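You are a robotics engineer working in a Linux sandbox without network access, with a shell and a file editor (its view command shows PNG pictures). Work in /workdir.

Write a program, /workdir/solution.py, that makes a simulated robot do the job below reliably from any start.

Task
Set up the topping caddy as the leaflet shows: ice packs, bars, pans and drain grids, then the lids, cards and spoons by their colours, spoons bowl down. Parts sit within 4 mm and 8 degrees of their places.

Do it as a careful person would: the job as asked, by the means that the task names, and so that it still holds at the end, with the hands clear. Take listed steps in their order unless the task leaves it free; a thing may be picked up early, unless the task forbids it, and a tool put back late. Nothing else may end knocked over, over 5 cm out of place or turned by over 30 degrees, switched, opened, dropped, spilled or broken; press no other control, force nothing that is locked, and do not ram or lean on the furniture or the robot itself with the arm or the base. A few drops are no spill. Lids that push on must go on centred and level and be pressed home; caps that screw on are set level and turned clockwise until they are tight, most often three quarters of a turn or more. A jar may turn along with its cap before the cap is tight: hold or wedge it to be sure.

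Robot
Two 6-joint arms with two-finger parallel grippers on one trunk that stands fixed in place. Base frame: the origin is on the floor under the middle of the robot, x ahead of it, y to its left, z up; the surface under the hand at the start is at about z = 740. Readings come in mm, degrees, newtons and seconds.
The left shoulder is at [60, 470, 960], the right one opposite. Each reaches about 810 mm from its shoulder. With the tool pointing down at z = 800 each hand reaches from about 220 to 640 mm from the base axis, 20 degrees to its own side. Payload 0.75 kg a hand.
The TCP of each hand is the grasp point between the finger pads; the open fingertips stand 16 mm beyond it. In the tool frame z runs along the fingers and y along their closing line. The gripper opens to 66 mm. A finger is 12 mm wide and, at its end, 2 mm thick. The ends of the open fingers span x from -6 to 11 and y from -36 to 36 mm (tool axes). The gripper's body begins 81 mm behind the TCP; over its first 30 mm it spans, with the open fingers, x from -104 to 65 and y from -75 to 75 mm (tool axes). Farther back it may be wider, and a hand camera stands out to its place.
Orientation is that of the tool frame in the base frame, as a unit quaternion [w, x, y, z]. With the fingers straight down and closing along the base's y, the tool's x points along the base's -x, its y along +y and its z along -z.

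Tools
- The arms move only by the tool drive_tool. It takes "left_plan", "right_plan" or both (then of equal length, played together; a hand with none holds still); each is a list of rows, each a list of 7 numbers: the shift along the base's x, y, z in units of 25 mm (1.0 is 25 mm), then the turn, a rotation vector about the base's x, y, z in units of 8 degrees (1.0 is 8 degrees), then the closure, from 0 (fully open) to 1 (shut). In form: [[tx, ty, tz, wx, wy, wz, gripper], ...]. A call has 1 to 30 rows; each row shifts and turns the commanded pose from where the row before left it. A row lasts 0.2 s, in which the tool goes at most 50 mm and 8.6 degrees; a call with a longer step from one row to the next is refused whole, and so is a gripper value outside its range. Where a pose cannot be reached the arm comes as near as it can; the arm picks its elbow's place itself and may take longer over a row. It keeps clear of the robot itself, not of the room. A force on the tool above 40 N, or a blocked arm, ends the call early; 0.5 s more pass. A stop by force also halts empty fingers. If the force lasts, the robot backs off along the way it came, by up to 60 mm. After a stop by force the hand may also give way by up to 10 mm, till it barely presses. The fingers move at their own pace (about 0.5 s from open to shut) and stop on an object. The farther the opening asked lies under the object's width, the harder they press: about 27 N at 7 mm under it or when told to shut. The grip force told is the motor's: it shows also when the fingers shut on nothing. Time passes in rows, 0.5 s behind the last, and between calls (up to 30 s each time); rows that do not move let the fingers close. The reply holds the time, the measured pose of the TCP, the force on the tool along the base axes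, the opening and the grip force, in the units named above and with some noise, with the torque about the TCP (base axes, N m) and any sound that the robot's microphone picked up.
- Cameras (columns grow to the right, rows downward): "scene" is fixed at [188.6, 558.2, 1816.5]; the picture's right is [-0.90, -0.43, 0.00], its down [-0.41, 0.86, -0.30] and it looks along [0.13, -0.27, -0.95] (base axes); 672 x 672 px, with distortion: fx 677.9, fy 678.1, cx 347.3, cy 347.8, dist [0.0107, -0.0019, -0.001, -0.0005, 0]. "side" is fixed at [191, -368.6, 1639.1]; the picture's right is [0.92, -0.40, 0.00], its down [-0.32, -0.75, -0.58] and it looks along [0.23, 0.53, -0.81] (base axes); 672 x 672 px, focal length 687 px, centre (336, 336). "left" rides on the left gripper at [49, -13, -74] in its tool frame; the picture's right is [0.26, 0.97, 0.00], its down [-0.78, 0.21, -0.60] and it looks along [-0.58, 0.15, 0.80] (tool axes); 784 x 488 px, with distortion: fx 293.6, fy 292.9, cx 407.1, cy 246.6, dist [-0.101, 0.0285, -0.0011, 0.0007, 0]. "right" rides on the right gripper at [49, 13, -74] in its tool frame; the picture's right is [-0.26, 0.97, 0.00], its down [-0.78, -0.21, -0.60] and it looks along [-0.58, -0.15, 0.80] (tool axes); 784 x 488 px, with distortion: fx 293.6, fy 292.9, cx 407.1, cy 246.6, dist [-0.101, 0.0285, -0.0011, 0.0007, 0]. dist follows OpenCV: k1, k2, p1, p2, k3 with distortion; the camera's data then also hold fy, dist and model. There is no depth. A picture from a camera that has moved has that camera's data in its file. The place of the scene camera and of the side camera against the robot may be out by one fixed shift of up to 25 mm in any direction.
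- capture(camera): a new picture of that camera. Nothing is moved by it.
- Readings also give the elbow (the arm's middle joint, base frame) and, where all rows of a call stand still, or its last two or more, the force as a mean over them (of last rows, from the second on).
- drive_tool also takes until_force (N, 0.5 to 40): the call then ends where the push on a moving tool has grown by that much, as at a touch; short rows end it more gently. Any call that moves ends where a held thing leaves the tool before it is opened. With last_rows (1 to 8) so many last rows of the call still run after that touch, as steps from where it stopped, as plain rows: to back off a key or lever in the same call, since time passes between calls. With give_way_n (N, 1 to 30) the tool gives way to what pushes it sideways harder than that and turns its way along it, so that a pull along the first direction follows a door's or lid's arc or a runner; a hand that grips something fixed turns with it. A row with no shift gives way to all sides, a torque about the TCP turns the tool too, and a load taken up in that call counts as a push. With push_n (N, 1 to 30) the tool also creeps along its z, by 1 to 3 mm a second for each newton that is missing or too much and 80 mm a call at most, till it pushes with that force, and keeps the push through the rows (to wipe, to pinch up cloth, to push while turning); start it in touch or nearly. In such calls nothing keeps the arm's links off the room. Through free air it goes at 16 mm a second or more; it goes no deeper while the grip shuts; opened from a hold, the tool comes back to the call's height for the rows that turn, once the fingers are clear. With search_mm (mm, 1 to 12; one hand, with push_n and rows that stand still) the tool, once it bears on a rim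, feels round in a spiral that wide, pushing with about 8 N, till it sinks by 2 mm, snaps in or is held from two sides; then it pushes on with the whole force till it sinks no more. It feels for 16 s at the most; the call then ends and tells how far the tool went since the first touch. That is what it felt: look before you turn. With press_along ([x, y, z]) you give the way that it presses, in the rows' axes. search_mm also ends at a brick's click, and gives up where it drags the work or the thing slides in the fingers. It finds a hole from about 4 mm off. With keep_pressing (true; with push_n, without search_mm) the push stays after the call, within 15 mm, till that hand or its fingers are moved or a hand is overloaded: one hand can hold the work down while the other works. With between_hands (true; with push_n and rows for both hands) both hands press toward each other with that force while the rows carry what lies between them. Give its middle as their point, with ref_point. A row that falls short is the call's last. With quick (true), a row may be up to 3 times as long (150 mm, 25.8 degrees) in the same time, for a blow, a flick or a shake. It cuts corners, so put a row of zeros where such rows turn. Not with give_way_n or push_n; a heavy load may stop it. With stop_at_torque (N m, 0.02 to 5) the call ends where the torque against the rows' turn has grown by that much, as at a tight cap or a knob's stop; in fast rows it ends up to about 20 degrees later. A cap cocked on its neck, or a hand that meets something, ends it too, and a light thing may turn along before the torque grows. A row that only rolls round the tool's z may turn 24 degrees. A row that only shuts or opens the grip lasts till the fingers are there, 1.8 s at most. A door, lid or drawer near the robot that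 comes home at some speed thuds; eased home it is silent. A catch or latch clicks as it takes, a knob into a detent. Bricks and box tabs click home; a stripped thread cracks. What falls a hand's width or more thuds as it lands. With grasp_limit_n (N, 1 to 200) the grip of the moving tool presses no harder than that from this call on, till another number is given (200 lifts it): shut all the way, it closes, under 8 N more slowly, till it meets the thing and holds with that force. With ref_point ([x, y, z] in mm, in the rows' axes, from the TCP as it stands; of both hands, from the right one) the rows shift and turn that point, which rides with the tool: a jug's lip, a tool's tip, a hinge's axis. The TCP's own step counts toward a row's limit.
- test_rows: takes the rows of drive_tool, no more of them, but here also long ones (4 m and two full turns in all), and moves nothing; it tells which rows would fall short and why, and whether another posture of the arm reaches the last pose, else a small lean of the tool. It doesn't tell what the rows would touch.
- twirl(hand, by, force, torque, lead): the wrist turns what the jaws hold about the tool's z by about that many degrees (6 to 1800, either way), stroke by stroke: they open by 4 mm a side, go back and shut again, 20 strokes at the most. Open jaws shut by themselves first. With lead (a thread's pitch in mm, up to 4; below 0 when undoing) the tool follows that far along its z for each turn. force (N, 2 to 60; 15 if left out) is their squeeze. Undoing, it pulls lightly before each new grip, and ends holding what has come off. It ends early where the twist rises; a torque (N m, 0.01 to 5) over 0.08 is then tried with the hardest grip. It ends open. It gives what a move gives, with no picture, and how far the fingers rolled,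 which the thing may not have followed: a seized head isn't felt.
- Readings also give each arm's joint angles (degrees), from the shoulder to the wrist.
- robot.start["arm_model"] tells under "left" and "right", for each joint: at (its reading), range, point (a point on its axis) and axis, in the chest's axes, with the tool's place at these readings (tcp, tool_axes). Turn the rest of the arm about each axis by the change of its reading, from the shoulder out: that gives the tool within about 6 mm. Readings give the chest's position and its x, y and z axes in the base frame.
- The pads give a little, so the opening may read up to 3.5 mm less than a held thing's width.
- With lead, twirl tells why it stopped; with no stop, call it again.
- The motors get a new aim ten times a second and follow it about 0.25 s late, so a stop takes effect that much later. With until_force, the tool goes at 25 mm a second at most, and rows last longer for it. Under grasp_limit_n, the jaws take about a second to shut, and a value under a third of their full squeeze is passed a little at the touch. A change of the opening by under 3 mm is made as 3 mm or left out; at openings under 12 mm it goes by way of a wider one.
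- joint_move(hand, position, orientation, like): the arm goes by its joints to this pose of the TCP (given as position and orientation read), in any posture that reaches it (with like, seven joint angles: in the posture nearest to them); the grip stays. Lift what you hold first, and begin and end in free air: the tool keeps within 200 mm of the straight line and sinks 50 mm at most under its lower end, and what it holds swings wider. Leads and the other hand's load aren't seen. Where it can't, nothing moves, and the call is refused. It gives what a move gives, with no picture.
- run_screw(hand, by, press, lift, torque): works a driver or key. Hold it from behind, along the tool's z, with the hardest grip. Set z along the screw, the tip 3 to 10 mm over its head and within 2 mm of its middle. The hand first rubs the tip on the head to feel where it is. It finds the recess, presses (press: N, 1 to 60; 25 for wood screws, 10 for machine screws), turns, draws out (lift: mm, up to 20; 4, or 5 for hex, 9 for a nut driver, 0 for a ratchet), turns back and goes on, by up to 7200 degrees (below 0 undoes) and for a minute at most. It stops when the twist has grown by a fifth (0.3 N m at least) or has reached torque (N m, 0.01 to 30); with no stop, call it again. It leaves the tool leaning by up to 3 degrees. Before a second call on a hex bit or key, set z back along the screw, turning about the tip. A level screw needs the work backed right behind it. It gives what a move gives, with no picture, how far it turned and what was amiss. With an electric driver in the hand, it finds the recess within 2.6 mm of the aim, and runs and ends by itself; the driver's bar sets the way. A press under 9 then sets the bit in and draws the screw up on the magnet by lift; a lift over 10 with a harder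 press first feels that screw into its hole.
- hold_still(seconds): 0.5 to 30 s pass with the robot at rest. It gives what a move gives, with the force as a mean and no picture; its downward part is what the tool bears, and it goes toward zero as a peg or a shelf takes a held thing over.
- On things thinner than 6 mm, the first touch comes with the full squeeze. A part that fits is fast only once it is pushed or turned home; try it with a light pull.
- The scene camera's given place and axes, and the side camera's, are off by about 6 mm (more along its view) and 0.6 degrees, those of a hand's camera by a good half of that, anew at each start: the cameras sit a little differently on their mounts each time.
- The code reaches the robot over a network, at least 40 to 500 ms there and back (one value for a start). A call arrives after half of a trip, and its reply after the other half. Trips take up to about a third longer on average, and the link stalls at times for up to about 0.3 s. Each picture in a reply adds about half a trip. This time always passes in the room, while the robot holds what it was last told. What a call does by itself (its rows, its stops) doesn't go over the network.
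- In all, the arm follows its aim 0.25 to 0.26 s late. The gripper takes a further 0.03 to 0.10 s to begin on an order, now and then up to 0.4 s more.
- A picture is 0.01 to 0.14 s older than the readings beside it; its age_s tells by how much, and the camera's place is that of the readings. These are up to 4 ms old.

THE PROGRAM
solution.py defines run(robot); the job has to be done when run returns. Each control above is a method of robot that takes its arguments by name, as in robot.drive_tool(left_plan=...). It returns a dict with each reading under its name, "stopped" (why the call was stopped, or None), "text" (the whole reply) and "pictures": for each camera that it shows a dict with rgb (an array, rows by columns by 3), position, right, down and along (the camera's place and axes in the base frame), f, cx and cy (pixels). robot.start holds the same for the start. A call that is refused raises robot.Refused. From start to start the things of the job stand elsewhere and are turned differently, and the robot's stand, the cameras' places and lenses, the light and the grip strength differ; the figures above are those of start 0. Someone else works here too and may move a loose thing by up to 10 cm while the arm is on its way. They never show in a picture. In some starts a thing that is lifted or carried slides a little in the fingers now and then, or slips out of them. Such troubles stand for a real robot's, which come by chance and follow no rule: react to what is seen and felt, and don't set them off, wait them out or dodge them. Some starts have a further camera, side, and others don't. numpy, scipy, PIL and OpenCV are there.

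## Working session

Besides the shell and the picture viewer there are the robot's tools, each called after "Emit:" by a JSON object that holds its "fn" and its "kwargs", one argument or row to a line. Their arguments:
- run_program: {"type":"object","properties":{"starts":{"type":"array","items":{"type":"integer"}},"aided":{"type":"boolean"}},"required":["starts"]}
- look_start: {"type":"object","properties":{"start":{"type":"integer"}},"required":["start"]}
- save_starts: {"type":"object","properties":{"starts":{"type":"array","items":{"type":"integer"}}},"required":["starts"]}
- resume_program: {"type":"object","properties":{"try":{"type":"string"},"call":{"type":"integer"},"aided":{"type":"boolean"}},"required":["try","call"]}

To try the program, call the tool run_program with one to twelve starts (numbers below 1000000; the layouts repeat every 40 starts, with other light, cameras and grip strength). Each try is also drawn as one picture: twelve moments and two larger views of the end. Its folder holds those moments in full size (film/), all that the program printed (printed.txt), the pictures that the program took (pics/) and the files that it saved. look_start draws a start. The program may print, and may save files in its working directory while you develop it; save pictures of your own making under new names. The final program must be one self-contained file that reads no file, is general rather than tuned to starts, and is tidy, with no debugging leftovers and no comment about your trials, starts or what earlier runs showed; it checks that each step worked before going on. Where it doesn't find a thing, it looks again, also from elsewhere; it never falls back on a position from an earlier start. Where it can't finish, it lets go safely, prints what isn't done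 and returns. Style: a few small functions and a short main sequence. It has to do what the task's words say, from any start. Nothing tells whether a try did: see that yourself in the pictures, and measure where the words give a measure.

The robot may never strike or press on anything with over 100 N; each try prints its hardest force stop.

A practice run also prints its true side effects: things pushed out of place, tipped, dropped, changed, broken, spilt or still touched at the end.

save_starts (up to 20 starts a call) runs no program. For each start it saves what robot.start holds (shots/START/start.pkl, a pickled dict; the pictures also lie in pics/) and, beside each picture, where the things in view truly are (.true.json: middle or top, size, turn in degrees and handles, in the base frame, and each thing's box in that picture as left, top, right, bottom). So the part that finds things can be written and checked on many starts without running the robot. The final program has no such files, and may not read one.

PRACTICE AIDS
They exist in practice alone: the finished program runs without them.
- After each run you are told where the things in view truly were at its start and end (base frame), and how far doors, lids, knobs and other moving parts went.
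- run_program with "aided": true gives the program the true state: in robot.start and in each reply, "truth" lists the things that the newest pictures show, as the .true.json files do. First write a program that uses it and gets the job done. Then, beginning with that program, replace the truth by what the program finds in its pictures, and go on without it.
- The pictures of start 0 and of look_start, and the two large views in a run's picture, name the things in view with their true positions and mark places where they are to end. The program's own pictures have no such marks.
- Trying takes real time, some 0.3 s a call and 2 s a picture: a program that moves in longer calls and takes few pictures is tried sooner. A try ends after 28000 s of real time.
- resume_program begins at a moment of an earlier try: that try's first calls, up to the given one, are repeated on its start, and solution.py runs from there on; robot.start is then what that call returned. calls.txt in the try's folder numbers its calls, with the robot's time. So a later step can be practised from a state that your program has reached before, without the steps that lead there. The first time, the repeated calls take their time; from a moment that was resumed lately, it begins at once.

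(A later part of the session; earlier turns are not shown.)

```bash
cd /workdir; cat src/g_find*
```

```text
# ---------------------------------------------------------------- finding things

BETWEEN_TRAYS = ((330, 680), (-100, 400))
CADDY_VIEWS = {    # distance, lean, roll and spin
    "left": [(300, 15, 0, 0), (220, 0, 15, -60), (200, -10, -15, -130), (210, 30, -15, 60), (220, 30, 15, 130)],
    "right": [(330, 20, 0, 0), (300, 35, 15, 50), (300, 20, -15, -50), (300, 45, 0, -120)]}
TRAYS_FROM_CADDY = {"left": (0, 305, 0), "right": (0, -310, 0)}    # roughly
LANDMARKS = {"left": {LID: 3, PAN: 3}, "right": {ICE: 2, GRID: 3}}
SMALL_PARTS = {"left": {CARD: 3}, "right": {SPOON: 3, BAR: 2}}
SEEN, SURE = 0.57, 0.7    # shares of a thing's edges that the pictures show
GROUNDS = {BAR: (TRAY_FLOOR + 6, TABLE), SPOON: (TRAY_FLOOR + 4,)}


def around(point, reach):
    return np.array(point[:2])[:, None] + (-reach, reach)


def best_fit(fits):
    return max(fits, key=lambda found: found.support, default=Fit(None))


def carried(arm):
    return [Thing(arm.load.shape, place=arm.tool() @ arm.load.place)] if arm.load else []


def spot_caddy(table, arm, view, reach=70):
    """Finds the caddy in a view that may be some degrees off."""
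    def hiding(place):
        return carried(arm) + [replace(thing, place=place @ invert(caddy.place) @ thing.place) for thing in table.contents()]

    caddy = table.caddy
    area = BETWEEN_TRAYS if caddy.place is None else around(caddy.place[:3, 3], reach)
    guesses = [guess @ turned(z=turn) for _, guess in search(caddy, [view], area, TABLE, 3) for turn in (0, 180)]
    return best_fit(fit(caddy, [view], guess, (6, 6, 12, 4, 4, 4), hiding(guess)) for guess in guesses)


def circle_caddy(table, arms, arm, sightings):
    """Adds an arm's sightings of the caddy in several postures; tells whether there are enough."""
    ways, count = CADDY_VIEWS[arm.side], 0
    for way in ways * 2:
        middle = np.mean(BETWEEN_TRAYS, 1) if table.caddy.place is None else table.caddy.place[:2, 3]
        view = look_toward(table, arm, np.r_[middle, TABLE + 35], *way)
        found = spot_caddy(table, arm, view)
        if found.support > 0.72:
            sightings.append(Sighting(arm, view, table.caddy, TABLE, found))
            table.caddy.place, count = found.place, count + 1
            solve_errors(arms, sightings)
        if count == len(ways):
            break
    park(table, arm)
    return count >= len(ways) - 1


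def calibrate(table, arms):
    """Learns the caddy's place and the arms' joint errors; anew if the caddy is moved meanwhile."""
    for _ in range(3):
        sightings, table.caddy.place = [], None
        for arm in arms:
            arm.error, arm.flange = np.zeros(6), pose()
        if all([circle_caddy(table, arms, arm, sightings) for arm in arms]) and solve_errors(arms, sightings):
            break
    if any(sum(sighting.arm is arm for sighting in sightings) < 2 for arm in arms):
        raise Trouble("the caddy is not to be found")
    return sightings


def best_views(views, thing, count=3):
    """The views that show the most of a thing, and from nearest by."""
    points = carry(thing.place, corners(thing.shape.bounds))

    def worth(view):
        return (view.shows(view.pixels(points)).mean() + 0.1) / np.linalg.norm(view.place[:3, 3] - points.mean(0))
    return sorted(views, key=worth)[-count:]


def is_free(table, thing):
    """Whether no other part is known to be where a thing is thought to be."""
    def heights(thing):
        return np.sort(carry(thing.place, corners(thing.shape.bounds))[:, 2])[[0, -1]]

    def shares_room(other):
        top = TABLE + 9 if other.shape is CADDY else heights(other)[1]
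        return min(high, top) > max(low, heights(other)[0]) + 2 and overlap(thing, other) > 0.3

    low, high = heights(thing)
    return not any(shares_room(other) for other in table.placed() if other.shape in (*GRASPS, CADDY))


def find(table, things, views, area):
    """Searches an area for like things, and places as many of them as it is sure of."""
    shape, colour, found = things[0].shape, things[0].colour, []
    spread = (3, 4, 6, 8, 4, 3) if shape is BAR else (3, 3, 3, 3, 3, 3)
    for ground in GROUNDS.get(shape, [TRAY_FLOOR]):
        guesses = [Thing(shape, colour, guess) for _, guess in search(things[0], views, area, ground, 30)]
        guesses = [thing for thing in guesses if is_free(table, thing)][:len(things) + (6 if shape is BAR else 3)]
        found += [fit(thing, best_views(views, thing), thing.place, spread, table.placed()) for thing in guesses]
    waiting = list(things)
    for result in sorted(found, key=lambda result: -result.evidence):
        if waiting and result.support > 0.55 and is_free(table, Thing(shape, colour, result.place)):
            waiting.pop().place = result.place


def find_stock(table, stock, views, area):
    """Adds the parts of some kinds to the table, found or not."""
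    added = []
    for shape, count in stock.items():
        colours = {ICE: ["blue"], LID: LANES, CARD: LANES, SPOON: LANES}.get(shape, [None])
        for colour in colours:
            things = [Thing(shape, colour, near=np.r_[area.mean(1), TRAY_FLOOR]) for _ in range(count // len(colours))]
            table.things += things
            find(table, things, views, area)
            added += things
    return [thing for thing in added if thing.place is not None]


def find_tray(table, views, area):
    tray = Thing(TRAY)
    for _, guess in search(tray, views, area, TABLE, 1):
        tray.place = levelled(fit(tray, views, guess, (3, 3, 1, 0.3, 0.3, 2), table.placed()).place, TABLE)
        table.things.append(tray)


def add_fittings(table):
    """Adds the holders that the cards stand in and the rails that the spoons lie on."""
    trays = table.of_kind(TRAY)
    for thing in table.placed():
        if thing.shape is CARD:
            table.things.append(Thing(HOLDER, place=levelled(thing.place, TRAY_FLOOR)))
    spoons = [thing.place[:3, 3] for thing in table.placed() if thing.shape is SPOON]
    if spoons and trays:
        places = [tray.place @ turned(z=turn) for tray in trays for turn in (0, 180)]
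        place = min(places, key=lambda place: np.linalg.norm(carry(place, (75, 87, 0)) - np.median(spoons, 0)))
        table.things.append(Thing(RAILS, place=place))


def look_over(table, arm, middle, size=1.0):
    """Takes pictures of a part of the table, at most as large as a tray."""
    spots = ((-115, -1), (0, -1), (100, -1), (100, 1), (0, 1), (-115, 1))
    return [look_toward(table, arm, middle + size * np.array([x, 60 * side, 0]), 225, 5, -12 * side, (20 if x else -20) * side)
            for x, side in spots]


def look_over_tray(table, arm):
    """Takes pictures of an arm's tray, again if it is not where it was expected; gives them and its area."""
    middle = table.caddy.place[:3, 3] + TRAYS_FROM_CADDY[arm.side]
    views = look_over(table, arm, middle)
    for _, place in search(Thing(TRAY), views, around(middle, 150), TABLE, 1):
        if np.linalg.norm(place[:3, 3] - middle) > 65:
            views = look_over(table, arm, place[:3, 3])
        middle = place[:3, 3]
    park(table, arm)
    return views, around(middle, 190)


def take_stock(table, arms, arm, sightings):
    """Finds an arm's tray and parts. The large parts also tell more about the joint errors."""
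    views, area = look_over_tray(table, arm)
    for thing in find_stock(table, LANDMARKS[arm.side], views, area):
        for view in best_views(views, thing):
            found = fit(thing, [view], thing.place, (3, 3, 3, 1, 1, 1), table.placed(thing))
            if found.support > 0.65:
                sightings.append(Sighting(arm, view, thing, TRAY_FLOOR, found))
    solve_errors(arms, sightings)
    views = [view.seen_from(arm.tool(view.joints) @ arm.mount) for view in views]
    find_tray(table, views, around(area.mean(1), 40))
    find_stock(table, SMALL_PARTS[arm.side], views, area)


def survey(table, arms):
    """Finds the caddy, the trays and all the parts."""
    sightings = calibrate(table, arms)
    for arm in arms:
        take_stock(table, arms, arm, sightings)
    add_fittings(table)


# ---------------------------------------------------------------- looking closely

def middle_of(thing):
    return thing.place @ pose(thing.shape.bounds.mean(0))


def doubt(table, thing, views):
    """How unsure of a thing's pose some views would leave us."""
    gains = np.vstack([edge_gains(view, *visible_edges(thing.shape, thing.place, view, table.placed(thing)),
                                  middle_of(thing), thing) for view in views])
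    variances = np.diag(np.linalg.inv(gains.T @ gains / 10 + np.diag([0.05] * 6 + [BLOOM ** -2])))
    return variances[:3].sum() + 0.3 * variances[3:6].sum()


def best_viewpoint(table, arm, thing, other_eyes):
    """The posture whose view of a thing adds most to the views from other camera poses."""
    blank, like = arm.view(arm.lens), other_eyes[-1] @ invert(arm.mount) if other_eyes else arm.tool()

    def price(joints, cost):
        views = [blank.seen_from(eye) for eye in (*other_eyes, arm.tool(joints) @ arm.mount)]
        repeats = sum(np.linalg.norm((eye - views[-1].place)[:3, 3]) < 40 for eye in other_eyes)
        return np.log(doubt(table, thing, views)) + 0.15 * cost + repeats

    options = list(zip(*viewpoints(table, arm, middle_of(thing)[:3, 3], 170, like)))[:40]
    return min(options, key=lambda option: price(*option))[0]


def look_again(table, arm, thing, views):
    return look_from(table, arm, best_viewpoint(table, arm, thing, [view.place for view in views]))


def refit(table, thing, views):
    """Fits a thing about its place, and moves it by much only if the views clearly say so."""
    frame, spreads = middle_of(thing), ((2, 2, 1.2, 1.5, 1.5, 2.5), (6, 6, 7, 11, 11, 8), (2, 14, 2, 2, 2, 2.5))
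    if thing.shape is SPOON and thing.place[2, 1] > 0.9:    # it stands in a sheath, and tilts about its bowl
        frame, spreads = thing.place @ pose((0, -45, 4.5)), ((1, 0.6, 1.5, 3, 6, 3), *[(1, 0.6, 1.5, 6, 8, 10)] * 2)
    near, *others = (fit(thing, views, thing.place, spread, table.placed(thing), frame) for spread in spreads)
    far = best_fit(others)
    return far if far.support > near.support + 0.08 and (far.support > 0.65 or near.support < SEEN) else near


def measure(table, arm, thing, views):
    """Places a thing by some views, with more views while in doubt. What is not seen is lost."""
    found = refit(table, thing, views)
    for _ in range(2):
        if found.support < SURE:
            views = [*views, look_again(table, arm, thing, views)]
            found = refit(table, thing, views)
    if found.support <= SEEN:
        thing.near, thing.lost_at, thing.place = middle_of(thing)[:3, 3], thing.place, None
        raise Trouble(f"the {thing} is not where it was")
    thing.place = found.place


def sight_caddy(table, arm, view):
    """Corrects the caddy's place to where a view has it. Tells whether it may be there."""
    others = table.placed(table.caddy) + carried(arm)
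    found = fit(table.caddy, [view], levelled(table.caddy.place, TABLE), (2.5, 2.5, 1, 0.3, 0.3, 1), others)
    if found.support > 0.5 and found.count > 40:
        table.move_caddy(found.place)
    return found.support > 0.5 or found.count <= 40


def seek_caddy(table, arm):
    """Looks for the caddy from farther away."""
    for way in CADDY_VIEWS[arm.side]:
        view = look_toward(table, arm, carry(table.caddy.place, (0, 0, 35)), 320, *way[1:])
        found = spot_caddy(table, arm, view, 130)
        if found.support > 0.55:
            return levelled(found.place, TABLE)
    raise Trouble("the caddy is not to be found")


def make_sure_of_caddy(table, arm):
    place = seek_caddy(table, arm)
    if abs(offset(place, table.caddy.place)).max() > 5:
        table.move_caddy(place)
        raise Trouble("the caddy has been moved")


def inspect(table, arm, thing):
    """Measures how a thing sits in the caddy: from where the camera is, and from another side."""
    views = []
    for _ in range(2):
        view, before = look_again(table, arm, thing, views) if views else arm.look(), table.caddy.place
        if not sight_caddy(table, arm, view) and views:
            make_sure_of_caddy(table, arm)
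        views = [old.seen_from(table.caddy.place @ invert(before) @ old.place) for old in views] + [view]
    measure(table, arm, thing, views)
    return views


def nearest_arm(arms, point):
    return min(arms, key=lambda arm: np.linalg.norm(arm.shoulder - point))


def clear_way(table, arms, working):
    for arm in arms:
        if arm is not working:
            park(table, arm)


# ---------------------------------------------------------------- seeking what has fallen or been moved

WORD = level_grid(((-20, 21), (25, 33)), 0, 1)[..., (0, 2, 1)]    # where a card is lettered


def unexplained(table, view, lost):
    """The same picture, less the edges of other things that could be taken for a lost one."""
    for thing in table.placed(lost):
        if lost.colour in (None, thing.colour) and thing.shape is not HOLDER:
            view = view.without(*visible_edges(thing.shape, thing.place, view, table.placed(thing, lost))[1:])
    return view


def gap_below(table, thing, place):
    """How far a thing would be from resting on another; less than zero where it reaches into one."""
    points = carry(place, np.vstack([outline_points(corners(block), 8) for block in thing.shape.blocks]))
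    gaps = [points[:, 2].min() - TABLE]
    for other in table.placed(thing):
        local = carry(invert(other.place), points)
        gaps += [np.maximum(low - local, local - high).max(1).min() for low, high in other.shape.blocks]
    return min(gaps)


def likeliest(table, thing, views, places, spread):
    """Fits a lost thing about some places. The best fits come first, and each only once."""
    def merit(found):
        unrest = max(abs(gap_below(table, thing, found.place) - 1) - 4, 0)
        return np.sqrt(found.count) * (found.support - 0.45 - 0.02 * unrest + 0.02 * found.place[2, 2])

    middle, fits = pose(thing.shape.bounds.mean(0)), []
    for found in sorted((fit(thing, views, place, spread, table.placed(thing), place @ middle) for place in places), key=merit)[::-1]:
        points = carry(found.place, corners(thing.shape.bounds))
        if all(cdist(points, carry(better.place, corners(thing.shape.bounds))).min(1).max() > 3
               or better.place[2, 2] * found.place[2, 2] < 0 and len(thing.shape.rolls) == 1 for better in fits):
            fits.append(found)
    return fits


def right_way_up(shape, place, views):
    """Of the poses with the same outline, the upright one, or the one that fits a card's word."""
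    def merit(place):
        if shape is CARD and abs(place[2, 2]) < 0.8:
            return sum(sample(view.rgb, view.pixels(carry(place, WORD))).std((0, 1)).sum() for view in views)
        return place[2, 2]

    middle = pose(shape.bounds.mean(0))
    return max((place @ middle @ turned(y=roll) @ invert(middle) for roll in shape.rolls), key=merit)


def seek_about(table, arm, thing, spot, size):
    """Searches about a spot for a thing that may lie anyhow, and checks from close by what it finds."""
    bounds = table.extent() + ((-20, 10), (-150, 150))
    spot = np.clip(spot[:2], *bounds.T)
    area = np.clip(around(spot, 100 + 80 * size), bounds[:, :1], bounds[:, 1:])
    highest = min(heights_at(table.relief(), level_grid(area, 0, 4)).max(), TABLE + 90)
    views = [unexplained(table, view, thing) for view in look_over(table, arm, np.r_[spot, highest - 15], size)]
    guesses = [*search_anyhow(thing, views, area, highest), *([] if thing.lost_at is None else [thing.lost_at])]
    fits = likeliest(table, thing, views, guesses, (4, 4, 4, 7, 7, 5))[:12]
    for _ in range(2):
        fits = likeliest(table, thing, views, [found.place for found in fits], (3, 8, 3, 4, 6, 3))
        if fits[0].support < 0.5 or fits[0].count < 60:
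            break
        thing.place, close = fits[0].place, []
        for _ in range(2):
            close.append(unexplained(table, look_again(table, arm, thing, close), thing))
        found = likeliest(table, thing, close, [found.place for found in fits], (3, 5, 3, 4, 6, 3))[0]
        thing.place = None
        if found.support > SEEN and found.count > 60 and abs(gap_below(table, thing, found.place)) < 9:
            return right_way_up(thing.shape, found.place, close)
        views = views + close


def seek(table, arms, thing):
    """Looks for a lost thing: about where it was, and then over both trays and the caddy."""
    spots = sorted((other.place[:3, 3] for other in (*table.of_kind(TRAY), table.caddy)),
                   key=lambda spot: np.linalg.norm(spot - thing.near))
    for arm in arms:
        if arm.tool()[2, 3] < TABLE + 190:
            arm.slide(raised(arm.tool(), TABLE + 200 - arm.tool()[2, 3]))
    for spot, size in [(thing.near, 0.4), (thing.near, 1), *((spot, 1) for spot in spots)]:
        arm = nearest_arm(arms, spot)
        clear_way(table, arms, arm)
        thing.place = seek_about(table, arm, thing, spot, size)
        if thing.place is not None:
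            thing.lost_at = None
            return
    raise DeadEnd(f"the {thing} is not to be found")
```

```bash
cd /workdir; cat src/c_vision* | sed -n 1,402p
```

```text
# ---------------------------------------------------------------- pictures

CHANNELS = {"red": [0], "green": [1], "blue": [2], "yellow": [0, 1]}
RANDOM = np.random.default_rng(0)
BLOOM = 0.3    # by how many mm a thing may look larger or smaller than it is


def camera_pose(data):
    return pose(data["position"], squared_up([data["right"], data["down"], data["along"]]))


def tint(rgb, colour):
    """How strongly each pixel has a colour, whatever its brightness."""
    high = rgb[..., CHANNELS[colour]].min(-1)
    low = np.delete(rgb, CHANNELS[colour], -1).max(-1)
    if colour == "red":    # a dull yellow is not a red
        low = low + np.maximum(rgb[..., 1] - rgb[..., 2], 0) / 2
    return (high - low) / (high + low + 20) - (0.1 if colour == "yellow" else 0)


def slopes(image):
    return [cv2.Sobel(image, -1, *order, scale=1 / 8) for order in ((1, 0), (0, 1))]


def edge_tensor(rgb):
    """Products xx, xy and yy of the brightness slopes, relative to the local brightness."""
    light = cv2.GaussianBlur(rgb, (0, 0), 4) + 30
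    x, y = (slope / light for slope in slopes(cv2.GaussianBlur(rgb, (0, 0), 0.8)))
    return np.dstack([(x * x).mean(2), (x * y).mean(2), (y * y).mean(2)])


def sample(image, pixels, how=cv2.INTER_LINEAR):
    return cv2.remap(image, pixels.astype(np.float32), None, how, borderMode=cv2.BORDER_REPLICATE)


def look_up(image, pixels):
    spot = np.clip(np.rint(pixels), 0, np.array(image.shape[::-1]) - 1).astype(int)
    return image[spot[..., 1], spot[..., 0]]


class View:
    """A picture, the pose of its camera and the pixels that the fingers leave clear."""

    def __init__(self, data, place, fingers=(), joints=None):
        self.data, self.place, self.joints = data, place, joints
        self.rgb = np.ascontiguousarray(data["rgb"][..., :3])
        self.clear = np.zeros(self.rgb.shape[:2], np.uint8)
        self.clear[3:-3, 3:-3] = 1
        self.known = np.zeros_like(self.clear)    # edges to be passed over: a bit for each of eight directions
        self.layers = {}
        if len(fingers):
            self.clear &= ~self.covered(fingers)

    def seen_from(self, place):
        """The same picture, with its camera's pose given in another frame."""
        view = object.__new__(View)
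        view.__dict__.update(self.__dict__, place=place)
        return view

    def covered(self, pieces):
        """The pixels behind convex pieces that are given in the camera's axes."""
        mask = np.zeros_like(self.clear)
        for piece in pieces:
            pairs = np.array(list(itertools.combinations(piece, 2)))
            share = np.linspace(0, 1, 12)[:, None, None]
            points = (pairs[:, 0] * share + pairs[:, 1] * (1 - share)).reshape(-1, 3)
            points = points[points[:, 2] > 3]
            hull = cv2.convexHull((points[:, :2] / points[:, 2:]).astype(np.float32))[:, 0]
            rim = np.vstack([np.linspace(a, b, 20) for a, b in zip(hull, np.roll(hull, -1, 0))])
            cv2.fillPoly(mask, [self.project(np.c_[rim, np.ones(len(rim))]).astype(np.int32)], 1)
        return cv2.dilate(mask, np.ones((9, 9), np.uint8))

    def project(self, points):
        """Pixels of points that are given in the camera's axes."""
        depth = np.maximum(points[..., 2], 1e-3)
        x, y = points[..., 0] / depth, points[..., 1] / depth
        k1, k2, p1, p2, k3 = self.data.get("dist", np.zeros(5))
        r = np.minimum(x * x + y * y, 3.5)
        scale = 1 + r * (k1 + r * (k2 + r * k3))
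        u = x * scale + 2 * p1 * x * y + p2 * (r + 2 * x * x)
        v = y * scale + 2 * p2 * x * y + p1 * (r + 2 * y * y)
        u, v = self.data["f"] * u, self.data.get("fy", self.data["f"]) * v
        return np.clip(np.stack([u + self.data["cx"], v + self.data["cy"]], -1), -9000, 9000)

    def pixels(self, points):
        return self.project(carry(invert(self.place), points))

    def shows(self, pixels):
        return look_up(self.clear, pixels) > 0

    def is_new(self, pixels, normals):
        sectors = np.floor(np.arctan2(normals[..., 1], normals[..., 0]) * 8 / np.pi).astype(int) % 8
        return self.shows(pixels) & (look_up(self.known, pixels) >> sectors & 1 == 0)

    def without(self, pixels, normals):
        """The same picture, less some edges."""
        rest, along = self.seen_from(self.place), normals[:, ::-1] * (6, -6)
        strokes = np.int32(np.stack([pixels - along, pixels + along], 1).round())
        for sector, angle in enumerate(np.arange(0.5, 8) * np.pi / 8):
            runs_so = abs(normals @ (np.cos(angle), np.sin(angle))) > 0.9
            rest.known = rest.known | cv2.polylines(np.zeros_like(self.clear), strokes[runs_so], False, 1 << sector, 4)
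        return rest

    def layer(self, colour):
        """The slopes of a colour, or without one the edge tensor, and their noise level."""
        if colour not in self.layers:
            self.layers.clear()
            if colour:
                layer = np.dstack(slopes(cv2.GaussianBlur(tint(np.float32(self.rgb), colour), (0, 0), 0.9)))
                self.layers[colour] = layer, 0.015
            else:
                layer = edge_tensor(np.float32(self.rgb))
                noise = np.sqrt(np.median((layer[..., 0] + layer[..., 2])[self.clear > 0]))
                self.layers[colour] = layer, 1.6 * noise + 0.002
        return self.layers[colour]

    def edges_near(self, pixels, normals, reach, colour):
        """Where edges cross the normals through some pixels: their distances and weights."""
        layer, noise = self.layer(colour)
        steps = np.arange(-reach - 1, reach + 1.1, 1.0 if reach > 8 else 0.5)
        x, y = normals[:, :1], normals[:, 1:]
        track = pixels[:, None] + steps[:, None] * normals[:, None]
        aside = 1.5 * np.hstack([-y, x])[:, None]
        values = sum(sample(layer, track + k * aside, cv2.INTER_CUBIC) for k in (-1, 0, 1)) / 3
        if colour:
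            across = -(values[..., 0] * x + values[..., 1] * y)
            whole = np.hypot(values[..., 0], values[..., 1])
        else:
            across = values[..., 0] * x * x + 2 * values[..., 1] * x * y + values[..., 2] * y * y
            across, whole = np.sqrt(abs(across)), np.sqrt(abs(values[..., 0] + values[..., 2]))
        before, here, after = across[:, :-2], across[:, 1:-1], across[:, 2:]
        peak = (here > before) & (here >= after) & (here > noise) & (here > 0.9 * whole[:, 1:-1])
        weight = peak * self.is_new(track[:, 1:-1], normals[:, None]) * here / (abs(here) + 2 * noise)
        nudge = 0.5 * (before - after) / np.minimum(before - 2 * here + after, -1e-9)
        where = steps[1:-1] + np.clip(nudge, -0.5, 0.5) * (steps[1] - steps[0])
        best = np.argsort(-weight, 1)[:, :2 + int(reach // 5)]
        return np.take_along_axis(where, best, 1), np.take_along_axis(weight, best, 1)


# ---------------------------------------------------------------- fitting a shape to pictures

def hidden(points, eye, blocks, margin):
    """Whether boxes, grown by a margin, stand between points and the eye."""
    rays = (eye - points)[:, None] + 1e-9
    a = (blocks[:, 0] - margin - points[:, None]) / rays
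    b = (blocks[:, 1] + margin - points[:, None]) / rays
    enter, leave = np.minimum(a, b).max(2), np.maximum(a, b).min(2)
    return ((enter < leave) & (leave > 1e-3) & (enter < 1)).any(1)


def outline(hulls, in_camera):
    """Samples of the outline of convex pieces, running clockwise in the picture."""
    def flat(points):
        points = carry(in_camera, points)
        return points[:, :2] / np.maximum(points[:, 2:], 1)

    rims = [hull[cv2.convexHull(flat(hull).astype(np.float32), returnPoints=False)[:, 0]]
            for hull in hulls]
    samples = []
    for rim in rims:
        ends = np.roll(rim, -1, 0)
        run = np.r_[0, np.cumsum(np.linalg.norm(flat(ends) - flat(rim), axis=1))]
        spots = np.linspace(0, run[-1], int(np.clip(run[-1] * 80, 40, 160)), endpoint=False)
        side = np.searchsorted(run, spots, "right") - 1
        share = (spots - run[side]) / (run[side + 1] - run[side])
        edge = np.hstack([rim[side] + share[:, None] * (ends - rim)[side], unit(ends - rim)[side]])
        for other in (flat(other) for other in rims if other is not rim):
            along, to = np.roll(other, -1, 0) - other, flat(edge[:, :3])[:, None] - other
            edge = edge[(along[:, 0] * to[..., 1] < along[:, 1] * to[..., 0]).any(1)]
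        samples.append(edge)
    return np.vstack(samples)


def facing_edges(shape, in_camera):
    """The samples of a shape's edges that a camera sees."""
    if shape.hulls:
        return outline(shape.hulls, in_camera)
    return shape.edges[~hidden(shape.edges[:, :3], invert(in_camera)[:3, 3], shape.blocks, -0.4)]


def visible_edges(shape, place, view, others):
    """The points of a shape's edges that a view should show, with their pixels and normals."""
    eye, edges = view.place[:3, 3], facing_edges(shape, invert(view.place) @ place)
    points = carry(place, edges[:, :3])
    pixels = view.pixels(points)
    along = view.pixels(carry(place, edges[:, :3] + 0.1 * edges[:, 3:])) - pixels
    keep = view.shows(pixels) & (carry(invert(view.place), points)[:, 2] > 20)
    keep &= np.linalg.norm(along, axis=1) > (0 if shape.hulls else 0.03)
    for other in others:
        back = invert(other.place)
        local, local_eye = carry(back, points), carry(back, eye)
        near = np.flatnonzero(keep & hidden(local, local_eye, other.shape.bounds[None], 1))
        keep[near] = ~hidden(local[near], local_eye, other.shape.blocks, 0.5)
    along = unit(along[keep])
    return points[keep], pixels[keep], np.c_[along[:, 1], -along[:, 0]]


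def edge_gains(view, points, pixels, normals, frame, body):
    """How far edge points move along their normals as a body shifts, turns in a frame, or swells."""
    pull = np.stack([((view.pixels(points + 0.05 * axis) - pixels) * normals).sum(1) / 0.05 for axis in np.eye(3)], 1)
    bounds, local = body.shape.bounds, carry(invert(body.place), points)
    swell = (pull @ body.place[:3, :3]) * (2 * local - bounds.sum(0)) / (bounds[1] - bounds[0])
    pull = pull @ frame[:3, :3]
    return np.c_[pull, np.radians(np.cross(carry(invert(frame), points), pull)), swell.sum(1)]


@dataclass
class Fit:
    place: np.ndarray
    support: float = 0.0            # the share of the expected edges that the pictures show
    count: int = 0                  # how many edge points were expected
    certainty: np.ndarray = None    # the pose's information matrix, from the pictures alone

    @property
    def evidence(self):
        return self.count * (self.support - 0.45)


def snap(twists, gains, where, weight, spread, blurs):
    """Draws each of many pose guesses onto the edges near it; gives the best and its certainty."""
    pairs = (gains[:, :, None] * gains[:, None]).reshape(len(gains), -1)
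    for blur in blurs:
        miss = where - (twists @ gains.T)[..., None]
        near = weight / (1 + (miss / blur) ** 2) ** 2
        total = near.sum(2) + 1e-9
        trust = total / (total + 0.3) / (2 * max(blur, 1) ** 2)
        goal = (near * where).sum(2) / total
        certainty = (trust @ pairs).reshape(-1, len(spread), len(spread))
        twists = np.linalg.solve(certainty + np.diag(spread ** -2), ((trust * goal) @ gains)[..., None])[..., 0]
    best = np.argmax(near.max(2).sum(1) - 0.01 * len(gains) * ((twists / spread) ** 2).sum(1))
    return twists[best], certainty[best]


def fit(thing, views, guess, spread, others=(), frame=None):
    """Fits a thing to views. Its guessed pose may be off by spread, along and about a frame."""
    frame = guess if frame is None else frame
    spread, twist = np.r_[spread, BLOOM], np.zeros(7)
    result, tolerance = Fit(guess), 2 if thing.colour and len(views) > 1 else 1.3
    for share, tries in ((1.0, 120), (0.35, 40), (0.05, 1), (0.0, 1)):
        seen = [(view, *visible_edges(thing.shape, result.place, view, others)) for view in views]
        seen = [entry for entry in seen if len(entry[1])]
        if sum(len(entry[1]) for entry in seen) < 12:
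            return Fit(guess)
        gains = np.vstack([edge_gains(*entry, frame, Thing(thing.shape, place=result.place)) for entry in seen])
        blur = share * np.percentile(np.linalg.norm(gains * spread, axis=1), 80)
        reach = np.clip(np.ceil(2.5 * blur), 4, 45)
        where, weight = map(np.vstack, zip(*(view.edges_near(pixels, normals, reach, thing.colour)
                                             for view, _, pixels, normals in seen)))
        where += (gains[:, :6] @ twist[:6])[:, None]
        some = slice(None, None, 1 + len(gains) // 300 if tries > 1 else 1)
        twists = twist + share * spread * RANDOM.normal(size=(tries, 7)) * (np.arange(tries) > 0)[:, None]
        blurs = np.geomspace(np.clip(blur / 2, 1.2, 6), 1, 7)
        twist, certainty = snap(twists, gains[some], where[some], weight[some], spread, blurs)
        found = ((abs(where - (gains @ twist)[:, None]) < tolerance) & (weight > 0)).any(1)
        place = from_twist(to_twist(frame @ from_twist(twist[:6]) @ invert(frame) @ guess))
        result = Fit(place, found.mean(), len(found), certainty[:6, :6])
    return result


# ---------------------------------------------------------------- searching the table

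CELL = 2


def level_grid(area, height, step):
    (x0, x1), (y0, y1) = area
    x, y = np.meshgrid(np.arange(x0, x1, step), np.arange(y0, y1, step))
    return np.dstack([x, y, np.full(x.shape, height)])


def level_pixels(view, area, height, step):
    """The pixels of a level grid of points, and how steeply the view shows each."""
    points = level_grid(np.array(area) + (0, 8 * step), height, 8 * step)
    coarse = np.dstack([view.pixels(points), unit(view.place[:3, 3] - points)[..., 2]])
    fine = cv2.warpAffine(np.float32(coarse), 8 * np.eye(2, 3), [int(side // step) for side in np.ptp(area, 1)])
    return fine[..., :2], fine[..., 2] * sample(view.clear, fine[..., :2], cv2.INTER_NEAREST)


def top_view(views, area, height, colour):
    """What the views show on a level plane: a colour's share, or edges as doubled directions."""
    total = count = 0
    for view in views:
        pixels, steepness = level_pixels(view, area, height, CELL if colour else CELL / 2)
        rgb, weight = sample(np.float32(view.rgb), pixels), steepness[..., None] ** 4
        if colour:
            value = np.clip(tint(rgb, colour) / 0.1 - 0.8, 0, 1)[..., None]
        else:
            xx, xy, yy = cv2.split(edge_tensor(rgb))
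            strength = np.sqrt(xx + yy) + 1e-6
            crest = np.maximum(strength - cv2.GaussianBlur(strength, (0, 0), 2.5), 0)
            value = np.dstack([xx - yy, 2 * xy]) * (crest / (crest + view.layer(None)[1]) / strength ** 2)[..., None]
        total, count = total + value * weight, count + weight
    result = np.float32(total / (count + 0.02))
    return result if colour else result[::2, ::2]


def search(thing, views, area, ground, most):
    """The likeliest poses of a thing that lies flat in an area of the table."""
    marks, margin = thing.shape.marks, int(np.linalg.norm(thing.shape.marks[:, :2], axis=1).max() / CELL) + 2
    wide = np.array(area) + np.array([-margin, margin]) * CELL
    levels = {z: top_view(views, wide, ground + z, thing.colour) for z in np.unique(marks[:, 2])}
    rows, columns = np.array(next(iter(levels.values())).shape[:2]) - 2 * margin
    best, best_yaw = np.full((rows, columns), -1, np.float32), np.zeros((rows, columns))
    for yaw in np.arange(0, 360 / len(thing.shape.turns), min(6, 110 / margin)):
        spots = margin + np.rint(carry(turned(z=yaw), marks[:, :3])[:, :2] / CELL).astype(int)
        score, layers = np.zeros((rows, columns), np.float32), {}
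        for (column, row), mark in zip(spots, marks):
            key = mark[2], round(mark[3], 3) if thing.colour else round(np.degrees(np.arctan2(mark[4], mark[3])) % 180)
            if key not in layers:
                if thing.colour:
                    layers[key] = levels[key[0]][..., 0] * key[1]
                else:
                    double = np.radians(2 * (key[1] + yaw))
                    layer = levels[key[0]] @ -np.float32([np.cos(double), np.sin(double)])
                    layers[key] = cv2.dilate(layer, np.ones((2, 2), np.uint8)) / len(marks)
            score += layers[key][row:row + rows, column:column + columns]
        best_yaw[score > best], best = yaw, np.maximum(best, score)
    peaks = np.argwhere((best == cv2.dilate(best, np.ones((9, 9), np.uint8))) & (best > 0.1))
    peaks = sorted(map(tuple, peaks), key=lambda peak: -best[peak])[:most]
    return [(best[row, column], pose((area[0][0] + CELL * column, area[1][0] + CELL * row, ground),
                                     (0, 0, best_yaw[row, column]))) for row, column in peaks]


# ---------------------------------------------------------------- searching for a thing that lies anyhow

VOXEL, TILE = 4, 17


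def directions(steps):
    """Unit vectors all round: through a grid on the faces of a cube."""
    grid = np.array(list(itertools.product(range(-steps, steps + 1), repeat=3)))
    return unit(grid[abs(grid).max(1) == steps])


EDGE_WAYS = directions(2)[:49]


def edge_planes(view, colour):
    """The rows and columns of a view's edges, and the normals of the planes through them and the eye."""
    layer, noise = view.layer(colour)
    if colour:
        strength, angle = np.hypot(layer[..., 0], layer[..., 1]), np.arctan2(layer[..., 1], layer[..., 0])
    else:
        xx, xy, yy = cv2.split(layer)
        strength, angle = np.sqrt(xx + yy), np.arctan2(2 * xy, xx - yy) / 2
    is_edge = (strength > 1.3 * noise) & (strength > 1.2 * cv2.GaussianBlur(strength, (0, 0), 2.5))
    is_edge &= view.is_new(np.dstack(np.indices(angle.shape)[::-1]), np.dstack([np.cos(angle), np.sin(angle)]))
    rows, columns = np.nonzero(cv2.morphologyEx(np.uint8(is_edge), cv2.MORPH_OPEN, np.ones((2, 2))))
    x, y = np.cos(angle[rows, columns]), np.sin(angle[rows, columns])
    z = (x * (view.data["cx"] - columns) + y * (view.data["cy"] - rows)) / view.data["f"]
    return rows, columns, unit(np.c_[x, y, z]) @ view.place[:3, :3].T


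def edge_volumes(views, area, heights, colour):
    """For each way that an edge may run: in what percentage of the views one passes each voxel."""
    grids = [[np.vstack(part) for part in zip(*(level_pixels(view, area, z, VOXEL) for z in heights))] for view in views]
    shown = sum(steepness > 0 for _, steepness in grids)
    planes, volumes = [edge_planes(view, colour) for view in views], []
    for way in EDGE_WAYS:
        total = 0
        for view, (rows, columns, normals), (pixels, _) in zip(views, planes, grids):
            blank, along = np.ones_like(view.clear), abs(normals @ way) < 0.27
            blank[rows[along], columns[along]] = 0
            total += sample(np.maximum(1 - cv2.distanceTransform(blank, cv2.DIST_L2, 3) / 7, 0), pixels)
        volumes.append(np.uint8(100 * total / np.clip(shown + 1, 3, len(views))).reshape(len(heights), -1, shown.shape[1]))
    return volumes


def lying(shape, up):
    """A shape with one of its directions turned up, its middle over the origin and its foot on it."""
    axis = np.cross(up, UP) + (1e-6, 0, 0)
    place = pose(turn=unit(axis) * np.degrees(np.arccos(up[2]))) @ pose(-shape.bounds.mean(0))
    return raised(place, -min(carry(place, corners(block))[:, 2].min() for block in shape.blocks))


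def search_anyhow(thing, views, area, highest):
    """The likeliest poses of a thing, whichever way up, in each of the likeliest parts of an area."""
    shape = thing.shape
    margin, floors = int(np.linalg.norm(np.ptp(shape.bounds, 0)) / 2 / VOXEL) + 1, int((highest - TABLE) / VOXEL) + 1
    wide = np.array(area) + np.array([-margin, margin]) * VOXEL
    volumes = edge_volumes(views, wide, TABLE + VOXEL * np.arange(floors + 2 * margin), thing.colour)
    rows, columns = np.array(volumes[0].shape[1:]) - 2 * margin
    eyes = [turned(z=yaw) @ turned(y=155) @ pose((0, 0, -250)) for yaw in (0, 90, 180, 270)]
    tiles = {corner: [] for corner in itertools.product(range(0, columns, TILE), range(0, rows, TILE))}
    for place in (lying(shape, up) for up in directions(3) if up[1] >= 0 or 180 not in shape.turns):
        marks = np.vstack([facing_edges(shape, invert(eye) @ place) for eye in eyes])
        odds = len(marks) ** 0.2 * (1 + 0.07 * place[2, 2])    # many edges tell more, and most things land upright
        marks = marks[np.linspace(0, len(marks) - 1, 70).astype(int)]
        for turn in (turned(z=yaw) @ place for yaw in range(0, 360, 10)):
            spots = np.rint(carry(turn, marks[:, :3]) / VOXEL).astype(int) + (margin, margin, 0)
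            score = np.zeros((floors, rows, columns), np.uint16)
            for (x, y, z), way in zip(np.maximum(spots, 0), abs(marks[:, 3:] @ turn[:3, :3].T @ EDGE_WAYS.T).argmax(1)):
                score += volumes[way][z:z + floors, y:y + rows, x:x + columns]
            for (x, y), options in tiles.items():
                part = score[:, y:y + TILE, x:x + TILE]
                spot = np.unravel_index(part.argmax(), part.shape)
                options.append((-odds * part[spot], x + spot[2], y + spot[1], spot[0], len(options), turn))
    ranked = sorted((sorted(options) for options in tiles.values()), key=lambda options: options[0][0])
    return [pose(VOXEL * np.array(option[1:4]) + (*area[:, 0], TABLE)) @ option[-1]
            for options, count in zip(ranked, (30, 20, 12, 10, 8, 8)) for option in options[:count]]
```

```bash
cd /workdir; cat dev/x_log.py dev/x_guard.py dev/x_lim.py dev/x_strict.py dev/x_only.py; grep -n -i "rss" runs/029_start186/log.txt | awk 'NR%6==1' | cut -c1-150 | head -40
```

```text
import pickle as _pk, time as _t, builtins as _b
np.set_printoptions(suppress=True,linewidth=200,precision=1)
_LOG=open('log.txt','w',buffering=1); _FITS=[]; _TRUTH={}; _S=dict(pic=0,t0=_t.time(),depth=0,time=0,table=None,arms=None,calls=0)
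def _say(*a): _b.print('%4.0f %4.0f c%d'%(_t.time()-_S['t0'],_S['time'],_S['calls']),'  '*_S['depth'],*a,file=_LOG)
def print(*a,**k):
    if str(a[0])[:7] in('GIVE UP','CRASH','not in ','the cad') or k: _b.print(*a,**k)
    if not k: _say('PRINT',*a)
def _wrap(name,show=lambda *a,**k:'',after=None):
    f=globals()[name]
    def g(*a,**k):
        _say(name,show(*a,**k)); _S['depth']+=1
        try: r=f(*a,**k)
        finally: _S['depth']-=1
        if after: _say(' ->',after(r,*a,**k))
        return r
    globals()[name]=g
_look=Arm.look
def _lk(s):
    class P:
        def capture(_,**k):
            r=robot.capture(**k); _S['truth']=r.get('truth'); return r
    robot=s.robot; s.robot=P()
    try: v=_look(s)
    finally: s.robot=robot
    _TRUTH[_S['calls']+1]=_S['truth']; v.data['call']=_S['calls']+1
    _S['pic']+=1; _S['calls']+=1; v.data['n']=_S['pic']; v.data['side']=s.side; v.data['gap']=s.gap; v.data['mount']=s.mount; v.data['joints']=s.joints; v.data['base']=v.place
    return v
Arm.look=_lk
_fit=fit
def fit(thing,views,guess,spread,others=(),frame=None):
    r=_fit(thing,views,guess,spread,others,frame); fr=guess if frame is None else frame
    _FITS.append(dict(shape=thing.shape.name,colour=thing.colour,views=[({k:x for k,x in v.data.items() if k!='rgb'},v.place) for v in views],guess=guess,spread=spread,frame=frame,
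        others=[(o.shape.name,o.colour,o.place) for o in others],place=r.place,support=r.support,count=r.count,who=_sys._getframe(1).f_code.co_name))
    if _FITS[-1]['who']=='<genexpr>': _FITS[-1]['who']=_sys._getframe(2).f_code.co_name
    if _FITS[-1]['who'] not in('find','best_fit','likeliest'): _say('fit#%d'%(len(_FITS)-1),thing,'pic',[v.data.get('call') for v in views],'sup %.2f n %d'%(r.support,r.count),to_twist(invert(fr)@r.place@invert(guess)@fr))
    return r
_read=Arm.read
def _rd(s,reply):
    _read(s,reply); _S['time']=reply['time_s']; _S['reply']=reply; _S['calls']+='arm_model' not in reply
    t=reply.get('text','')
    if any(w in t for w in('sound','heard','short','reach','thud','click','left the')): _say('TEXT',' '.join(l for l in t.splitlines() if any(w in l for w in('sound','heard','short','reach','thud','click','left the')))[:300])
Arm.read=_rd
_drive=Arm.drive; _MOVES=[]
def _dr(s,aims,openings,**k):
    q0=s.joints.copy()
    try: _drive(s,aims,openings,**k)
    finally: _MOVES.append(dict(side=s.side,q0=q0,c=s.inverse(np.array(aims[:len(openings)])),q=s.joints.copy(),call=_S['calls'],held=s.load and s.load.shape.name,raw=_S['reply'][s.side+'_joint angles']))
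Arm.drive=_dr
_play=Arm.play
def _fo(s,rows,**k):
    a=s.tool(); goal=s.tool(rows[-1]); who=_sys._getframe(1).f_code.co_name
    try: _play(s,rows,**k)
    finally:
        b=s.tool(); _say(s.side[0].upper(),who,goal[:3,3],'d %.0f'%np.linalg.norm(goal[:3,3]-a[:3,3]),'miss',b[:3,3]-goal[:3,3],to_twist(b@invert(goal))[3:],'q',s.joints.round().astype(int),'gap %.1f'%s.gap,'F',np.round(_S['reply'][s.side+'_contact_force']).astype(int))
Arm.play=_fo
_go=Arm.go_on
def _g2(s,tool,step,point,*a,**k):
    try: _go(s,tool,step,point,*a,**k)
    finally: _say(s.side[0].upper(),'go_on %.0f'%np.linalg.norm(step),'miss',-s.miss(pose(step*np.ones(3))@tool,point),step_between(tool,s.tool())[3:],'q',s.joints.round(1),'F',np.round(_S['reply'][s.side+'_contact_force']).astype(int))
Arm.go_on=_g2
_KEY={'ice pack':'ice','bar':'pan bar','pan':'topping pan','drain grid':'grid','lid':'lid','card':'card','spoon':'spoon','caddy':'caddy'}
def _true(slot,table):
    """true offset of the nearest like thing from the slot, in the caddy's axes"""
    tr=_S.get('truth') or []; c=[t for t in tr if 'caddy' in t['name']]
    if c: _S['cad']=c[0]
    c=_S.get('cad'); ts=[t for t in tr if _KEY[slot.shape.name] in t['name']]
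    if not c or not ts: return None
    yaw=min((c['yaw']+k for k in(0,180,-180,360,-360)),key=lambda y:abs(y-yaw_of(table.caddy.place)))
    C=pose((*c['centre'][:2],740),(0,0,yaw))@pose((0,7,0)); want=carry(pose((slot.lane,0,0))@slot.seat,slot.shape.bounds.mean(0))
    t=min(ts,key=lambda t:np.linalg.norm(carry(invert(C),t['centre'])-want)); e=carry(invert(C),t['centre'])-want
    return (e,'yaw',(t['yaw']-yaw+90)%180-90,'tilt',t['tilt']) if np.linalg.norm(e)<90 else None
_grip=Arm.grip
def _gr(s,o):
    a=s.tool(); _grip(s,o); _say(s.side[0].upper(),'grip',o,'gap',s.gap,'force',_S['reply'][s.side+'_finger_force'],'moved',offset(a,s.tool()))
Arm.grip=_gr
def _keep(table,arms,*a): _S['table'],_S['arms']=table,arms; return ''
_wrap('spot_caddy',after=lambda r,*a,**k:'%.2f'%r.support)
_wrap('survey',_keep,after=lambda r,t,a:str([(x.error,to_twist(x.flange)) for x in a])+'\n'+'\n'.join('      %s %s'%(x,None if x.place is None else to_twist(x.place)) for x in t.things))
_wrap('plan',after=lambda r,*a:('PLAN',r.step,r.arm and r.arm.side,round(r.cost,1),r.goal and to_twist(r.goal.place),'hold',r.grasp and to_twist(r.grasp.held)))
for _n in('take','straighten','seat','put_down','hand_over','seek','let_go','close_on','inspect','seek_caddy','nudge','draw_caddy_near','slide_caddy','set_down'): _wrap(_n)
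_wrap('likeliest',after=lambda r,t,th,*a:('LIKELY',str(th),[('%.2f/%d gap %.0f'%(f.support,f.count,gap_below(t,th,f.place)),carry(f.place,th.shape.bounds.mean(0)).round(),f.place[2,:3].round(1)) for f in r[:2]]))
_wrap('seek_about',after=lambda r,t,a,th,*x:('SOUGHT',str(th),None if r is None else (carry(r,th.shape.bounds.mean(0)).round(),r[2,:3].round(2)),'true',sorted([(t['centre'],t['yaw'],t['tilt']) for t in _S.get('truth') or [] if _KEY[th.shape.name] in t['name']],key=lambda t:np.linalg.norm(np.array(t[0])-(x[0] if r is None else r[:3,3])))[:1]))
_wrap('lower',after=lambda r,table,arm,goal,*a:('LOWER',str(arm.load),r,round(height_over(arm,goal),1),'true',_true(_S['slot'],_S['table'])))
_fill=fill
def fill(table,arms,slot):
    _S['slot']=slot; _say('FILL',str(slot.thing),slot.lane)
    try: _fill(table,arms,slot); _say('DONE',str(slot.thing),slot.error(table),'true',_true(slot,table))
    except DeadEnd as t:
        if not globals().get('LOOSE',1): raise
        print('GIVE UP',t)
        for a in arms:
            if a.load: a.grip(FULL_GAP); a.lose()
_inspect=inspect
def inspect(table,*a):
    r=_inspect(table,*a); _say('SEEN',str(_S['slot'].thing),_S['slot'].error(table),'true',_true(_S['slot'],table)); return r
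import sys as _sys
_run=run
def run(robot):
    try: _run(robot)
    except Exception:
        import traceback; _say(traceback.format_exc()); print('CRASH',traceback.format_exc().splitlines()[-1])
    finally:
        _pk.dump((_FITS,_TRUTH),open('fits.pkl','wb')); _pk.dump(_MOVES,open('moves.pkl','wb'))

import signal as _signal, faulthandler as _fh, time as _time, sys as _sys
cv2.setNumThreads(1)
class _Guard:
    """watchdog: ends the try if it computes too long between calls or runs too long"""
    def __init__(s,robot,total):
        s._r=robot; s._end=_time.time()+total; s.Refused=robot.Refused; s.start=robot.start; s.n=0; s.busy=0.0
        def boom(*a): raise KeyboardInterrupt('watchdog')
        try: _signal.signal(_signal.SIGALRM,boom); s._sig=True
        except ValueError: s._sig=False
        s._arm()
    def _arm(s):
        if s._sig: _signal.alarm(240)
        _fh.dump_traceback_later(300,exit=True,file=_sys.__stderr__)
    def off(s):
        if s._sig: _signal.alarm(0)
        _fh.cancel_dump_traceback_later()
    def __getattr__(s,name):
        f=getattr(s._r,name)
        def call(**k):
            if _time.time()>s._end: raise KeyboardInterrupt('total time')
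            s._arm(); s.n+=1; t=_time.time(); r=f(**k); s.busy+=_time.time()-t; s._arm(); return r
        return call
_inner=run
def run(robot):
    g=_Guard(robot,globals().get('LIMIT',2400)); t=_time.time()
    try: _inner(g)
    except KeyboardInterrupt:
        import traceback; print('CRASH','watchdog',[f.name for f in traceback.extract_tb(_sys.exc_info()[2])][3:9])
    finally:
        g.off(); print('calls',g.n,'real %.0f s, in robot %.0f s, cpu %.0f s'%(_time.time()-t,g.busy,_time.process_time()),'rss',__import__('resource').getrusage(0).ru_maxrss//1024,flush=True)
LIMIT=3300; SPOONS=[(416,248),(507,225),(551,168)]
LOOSE=0
_all=all_slots
def all_slots(): return [s for s in _all() if s.shape.name in ONLY]
```

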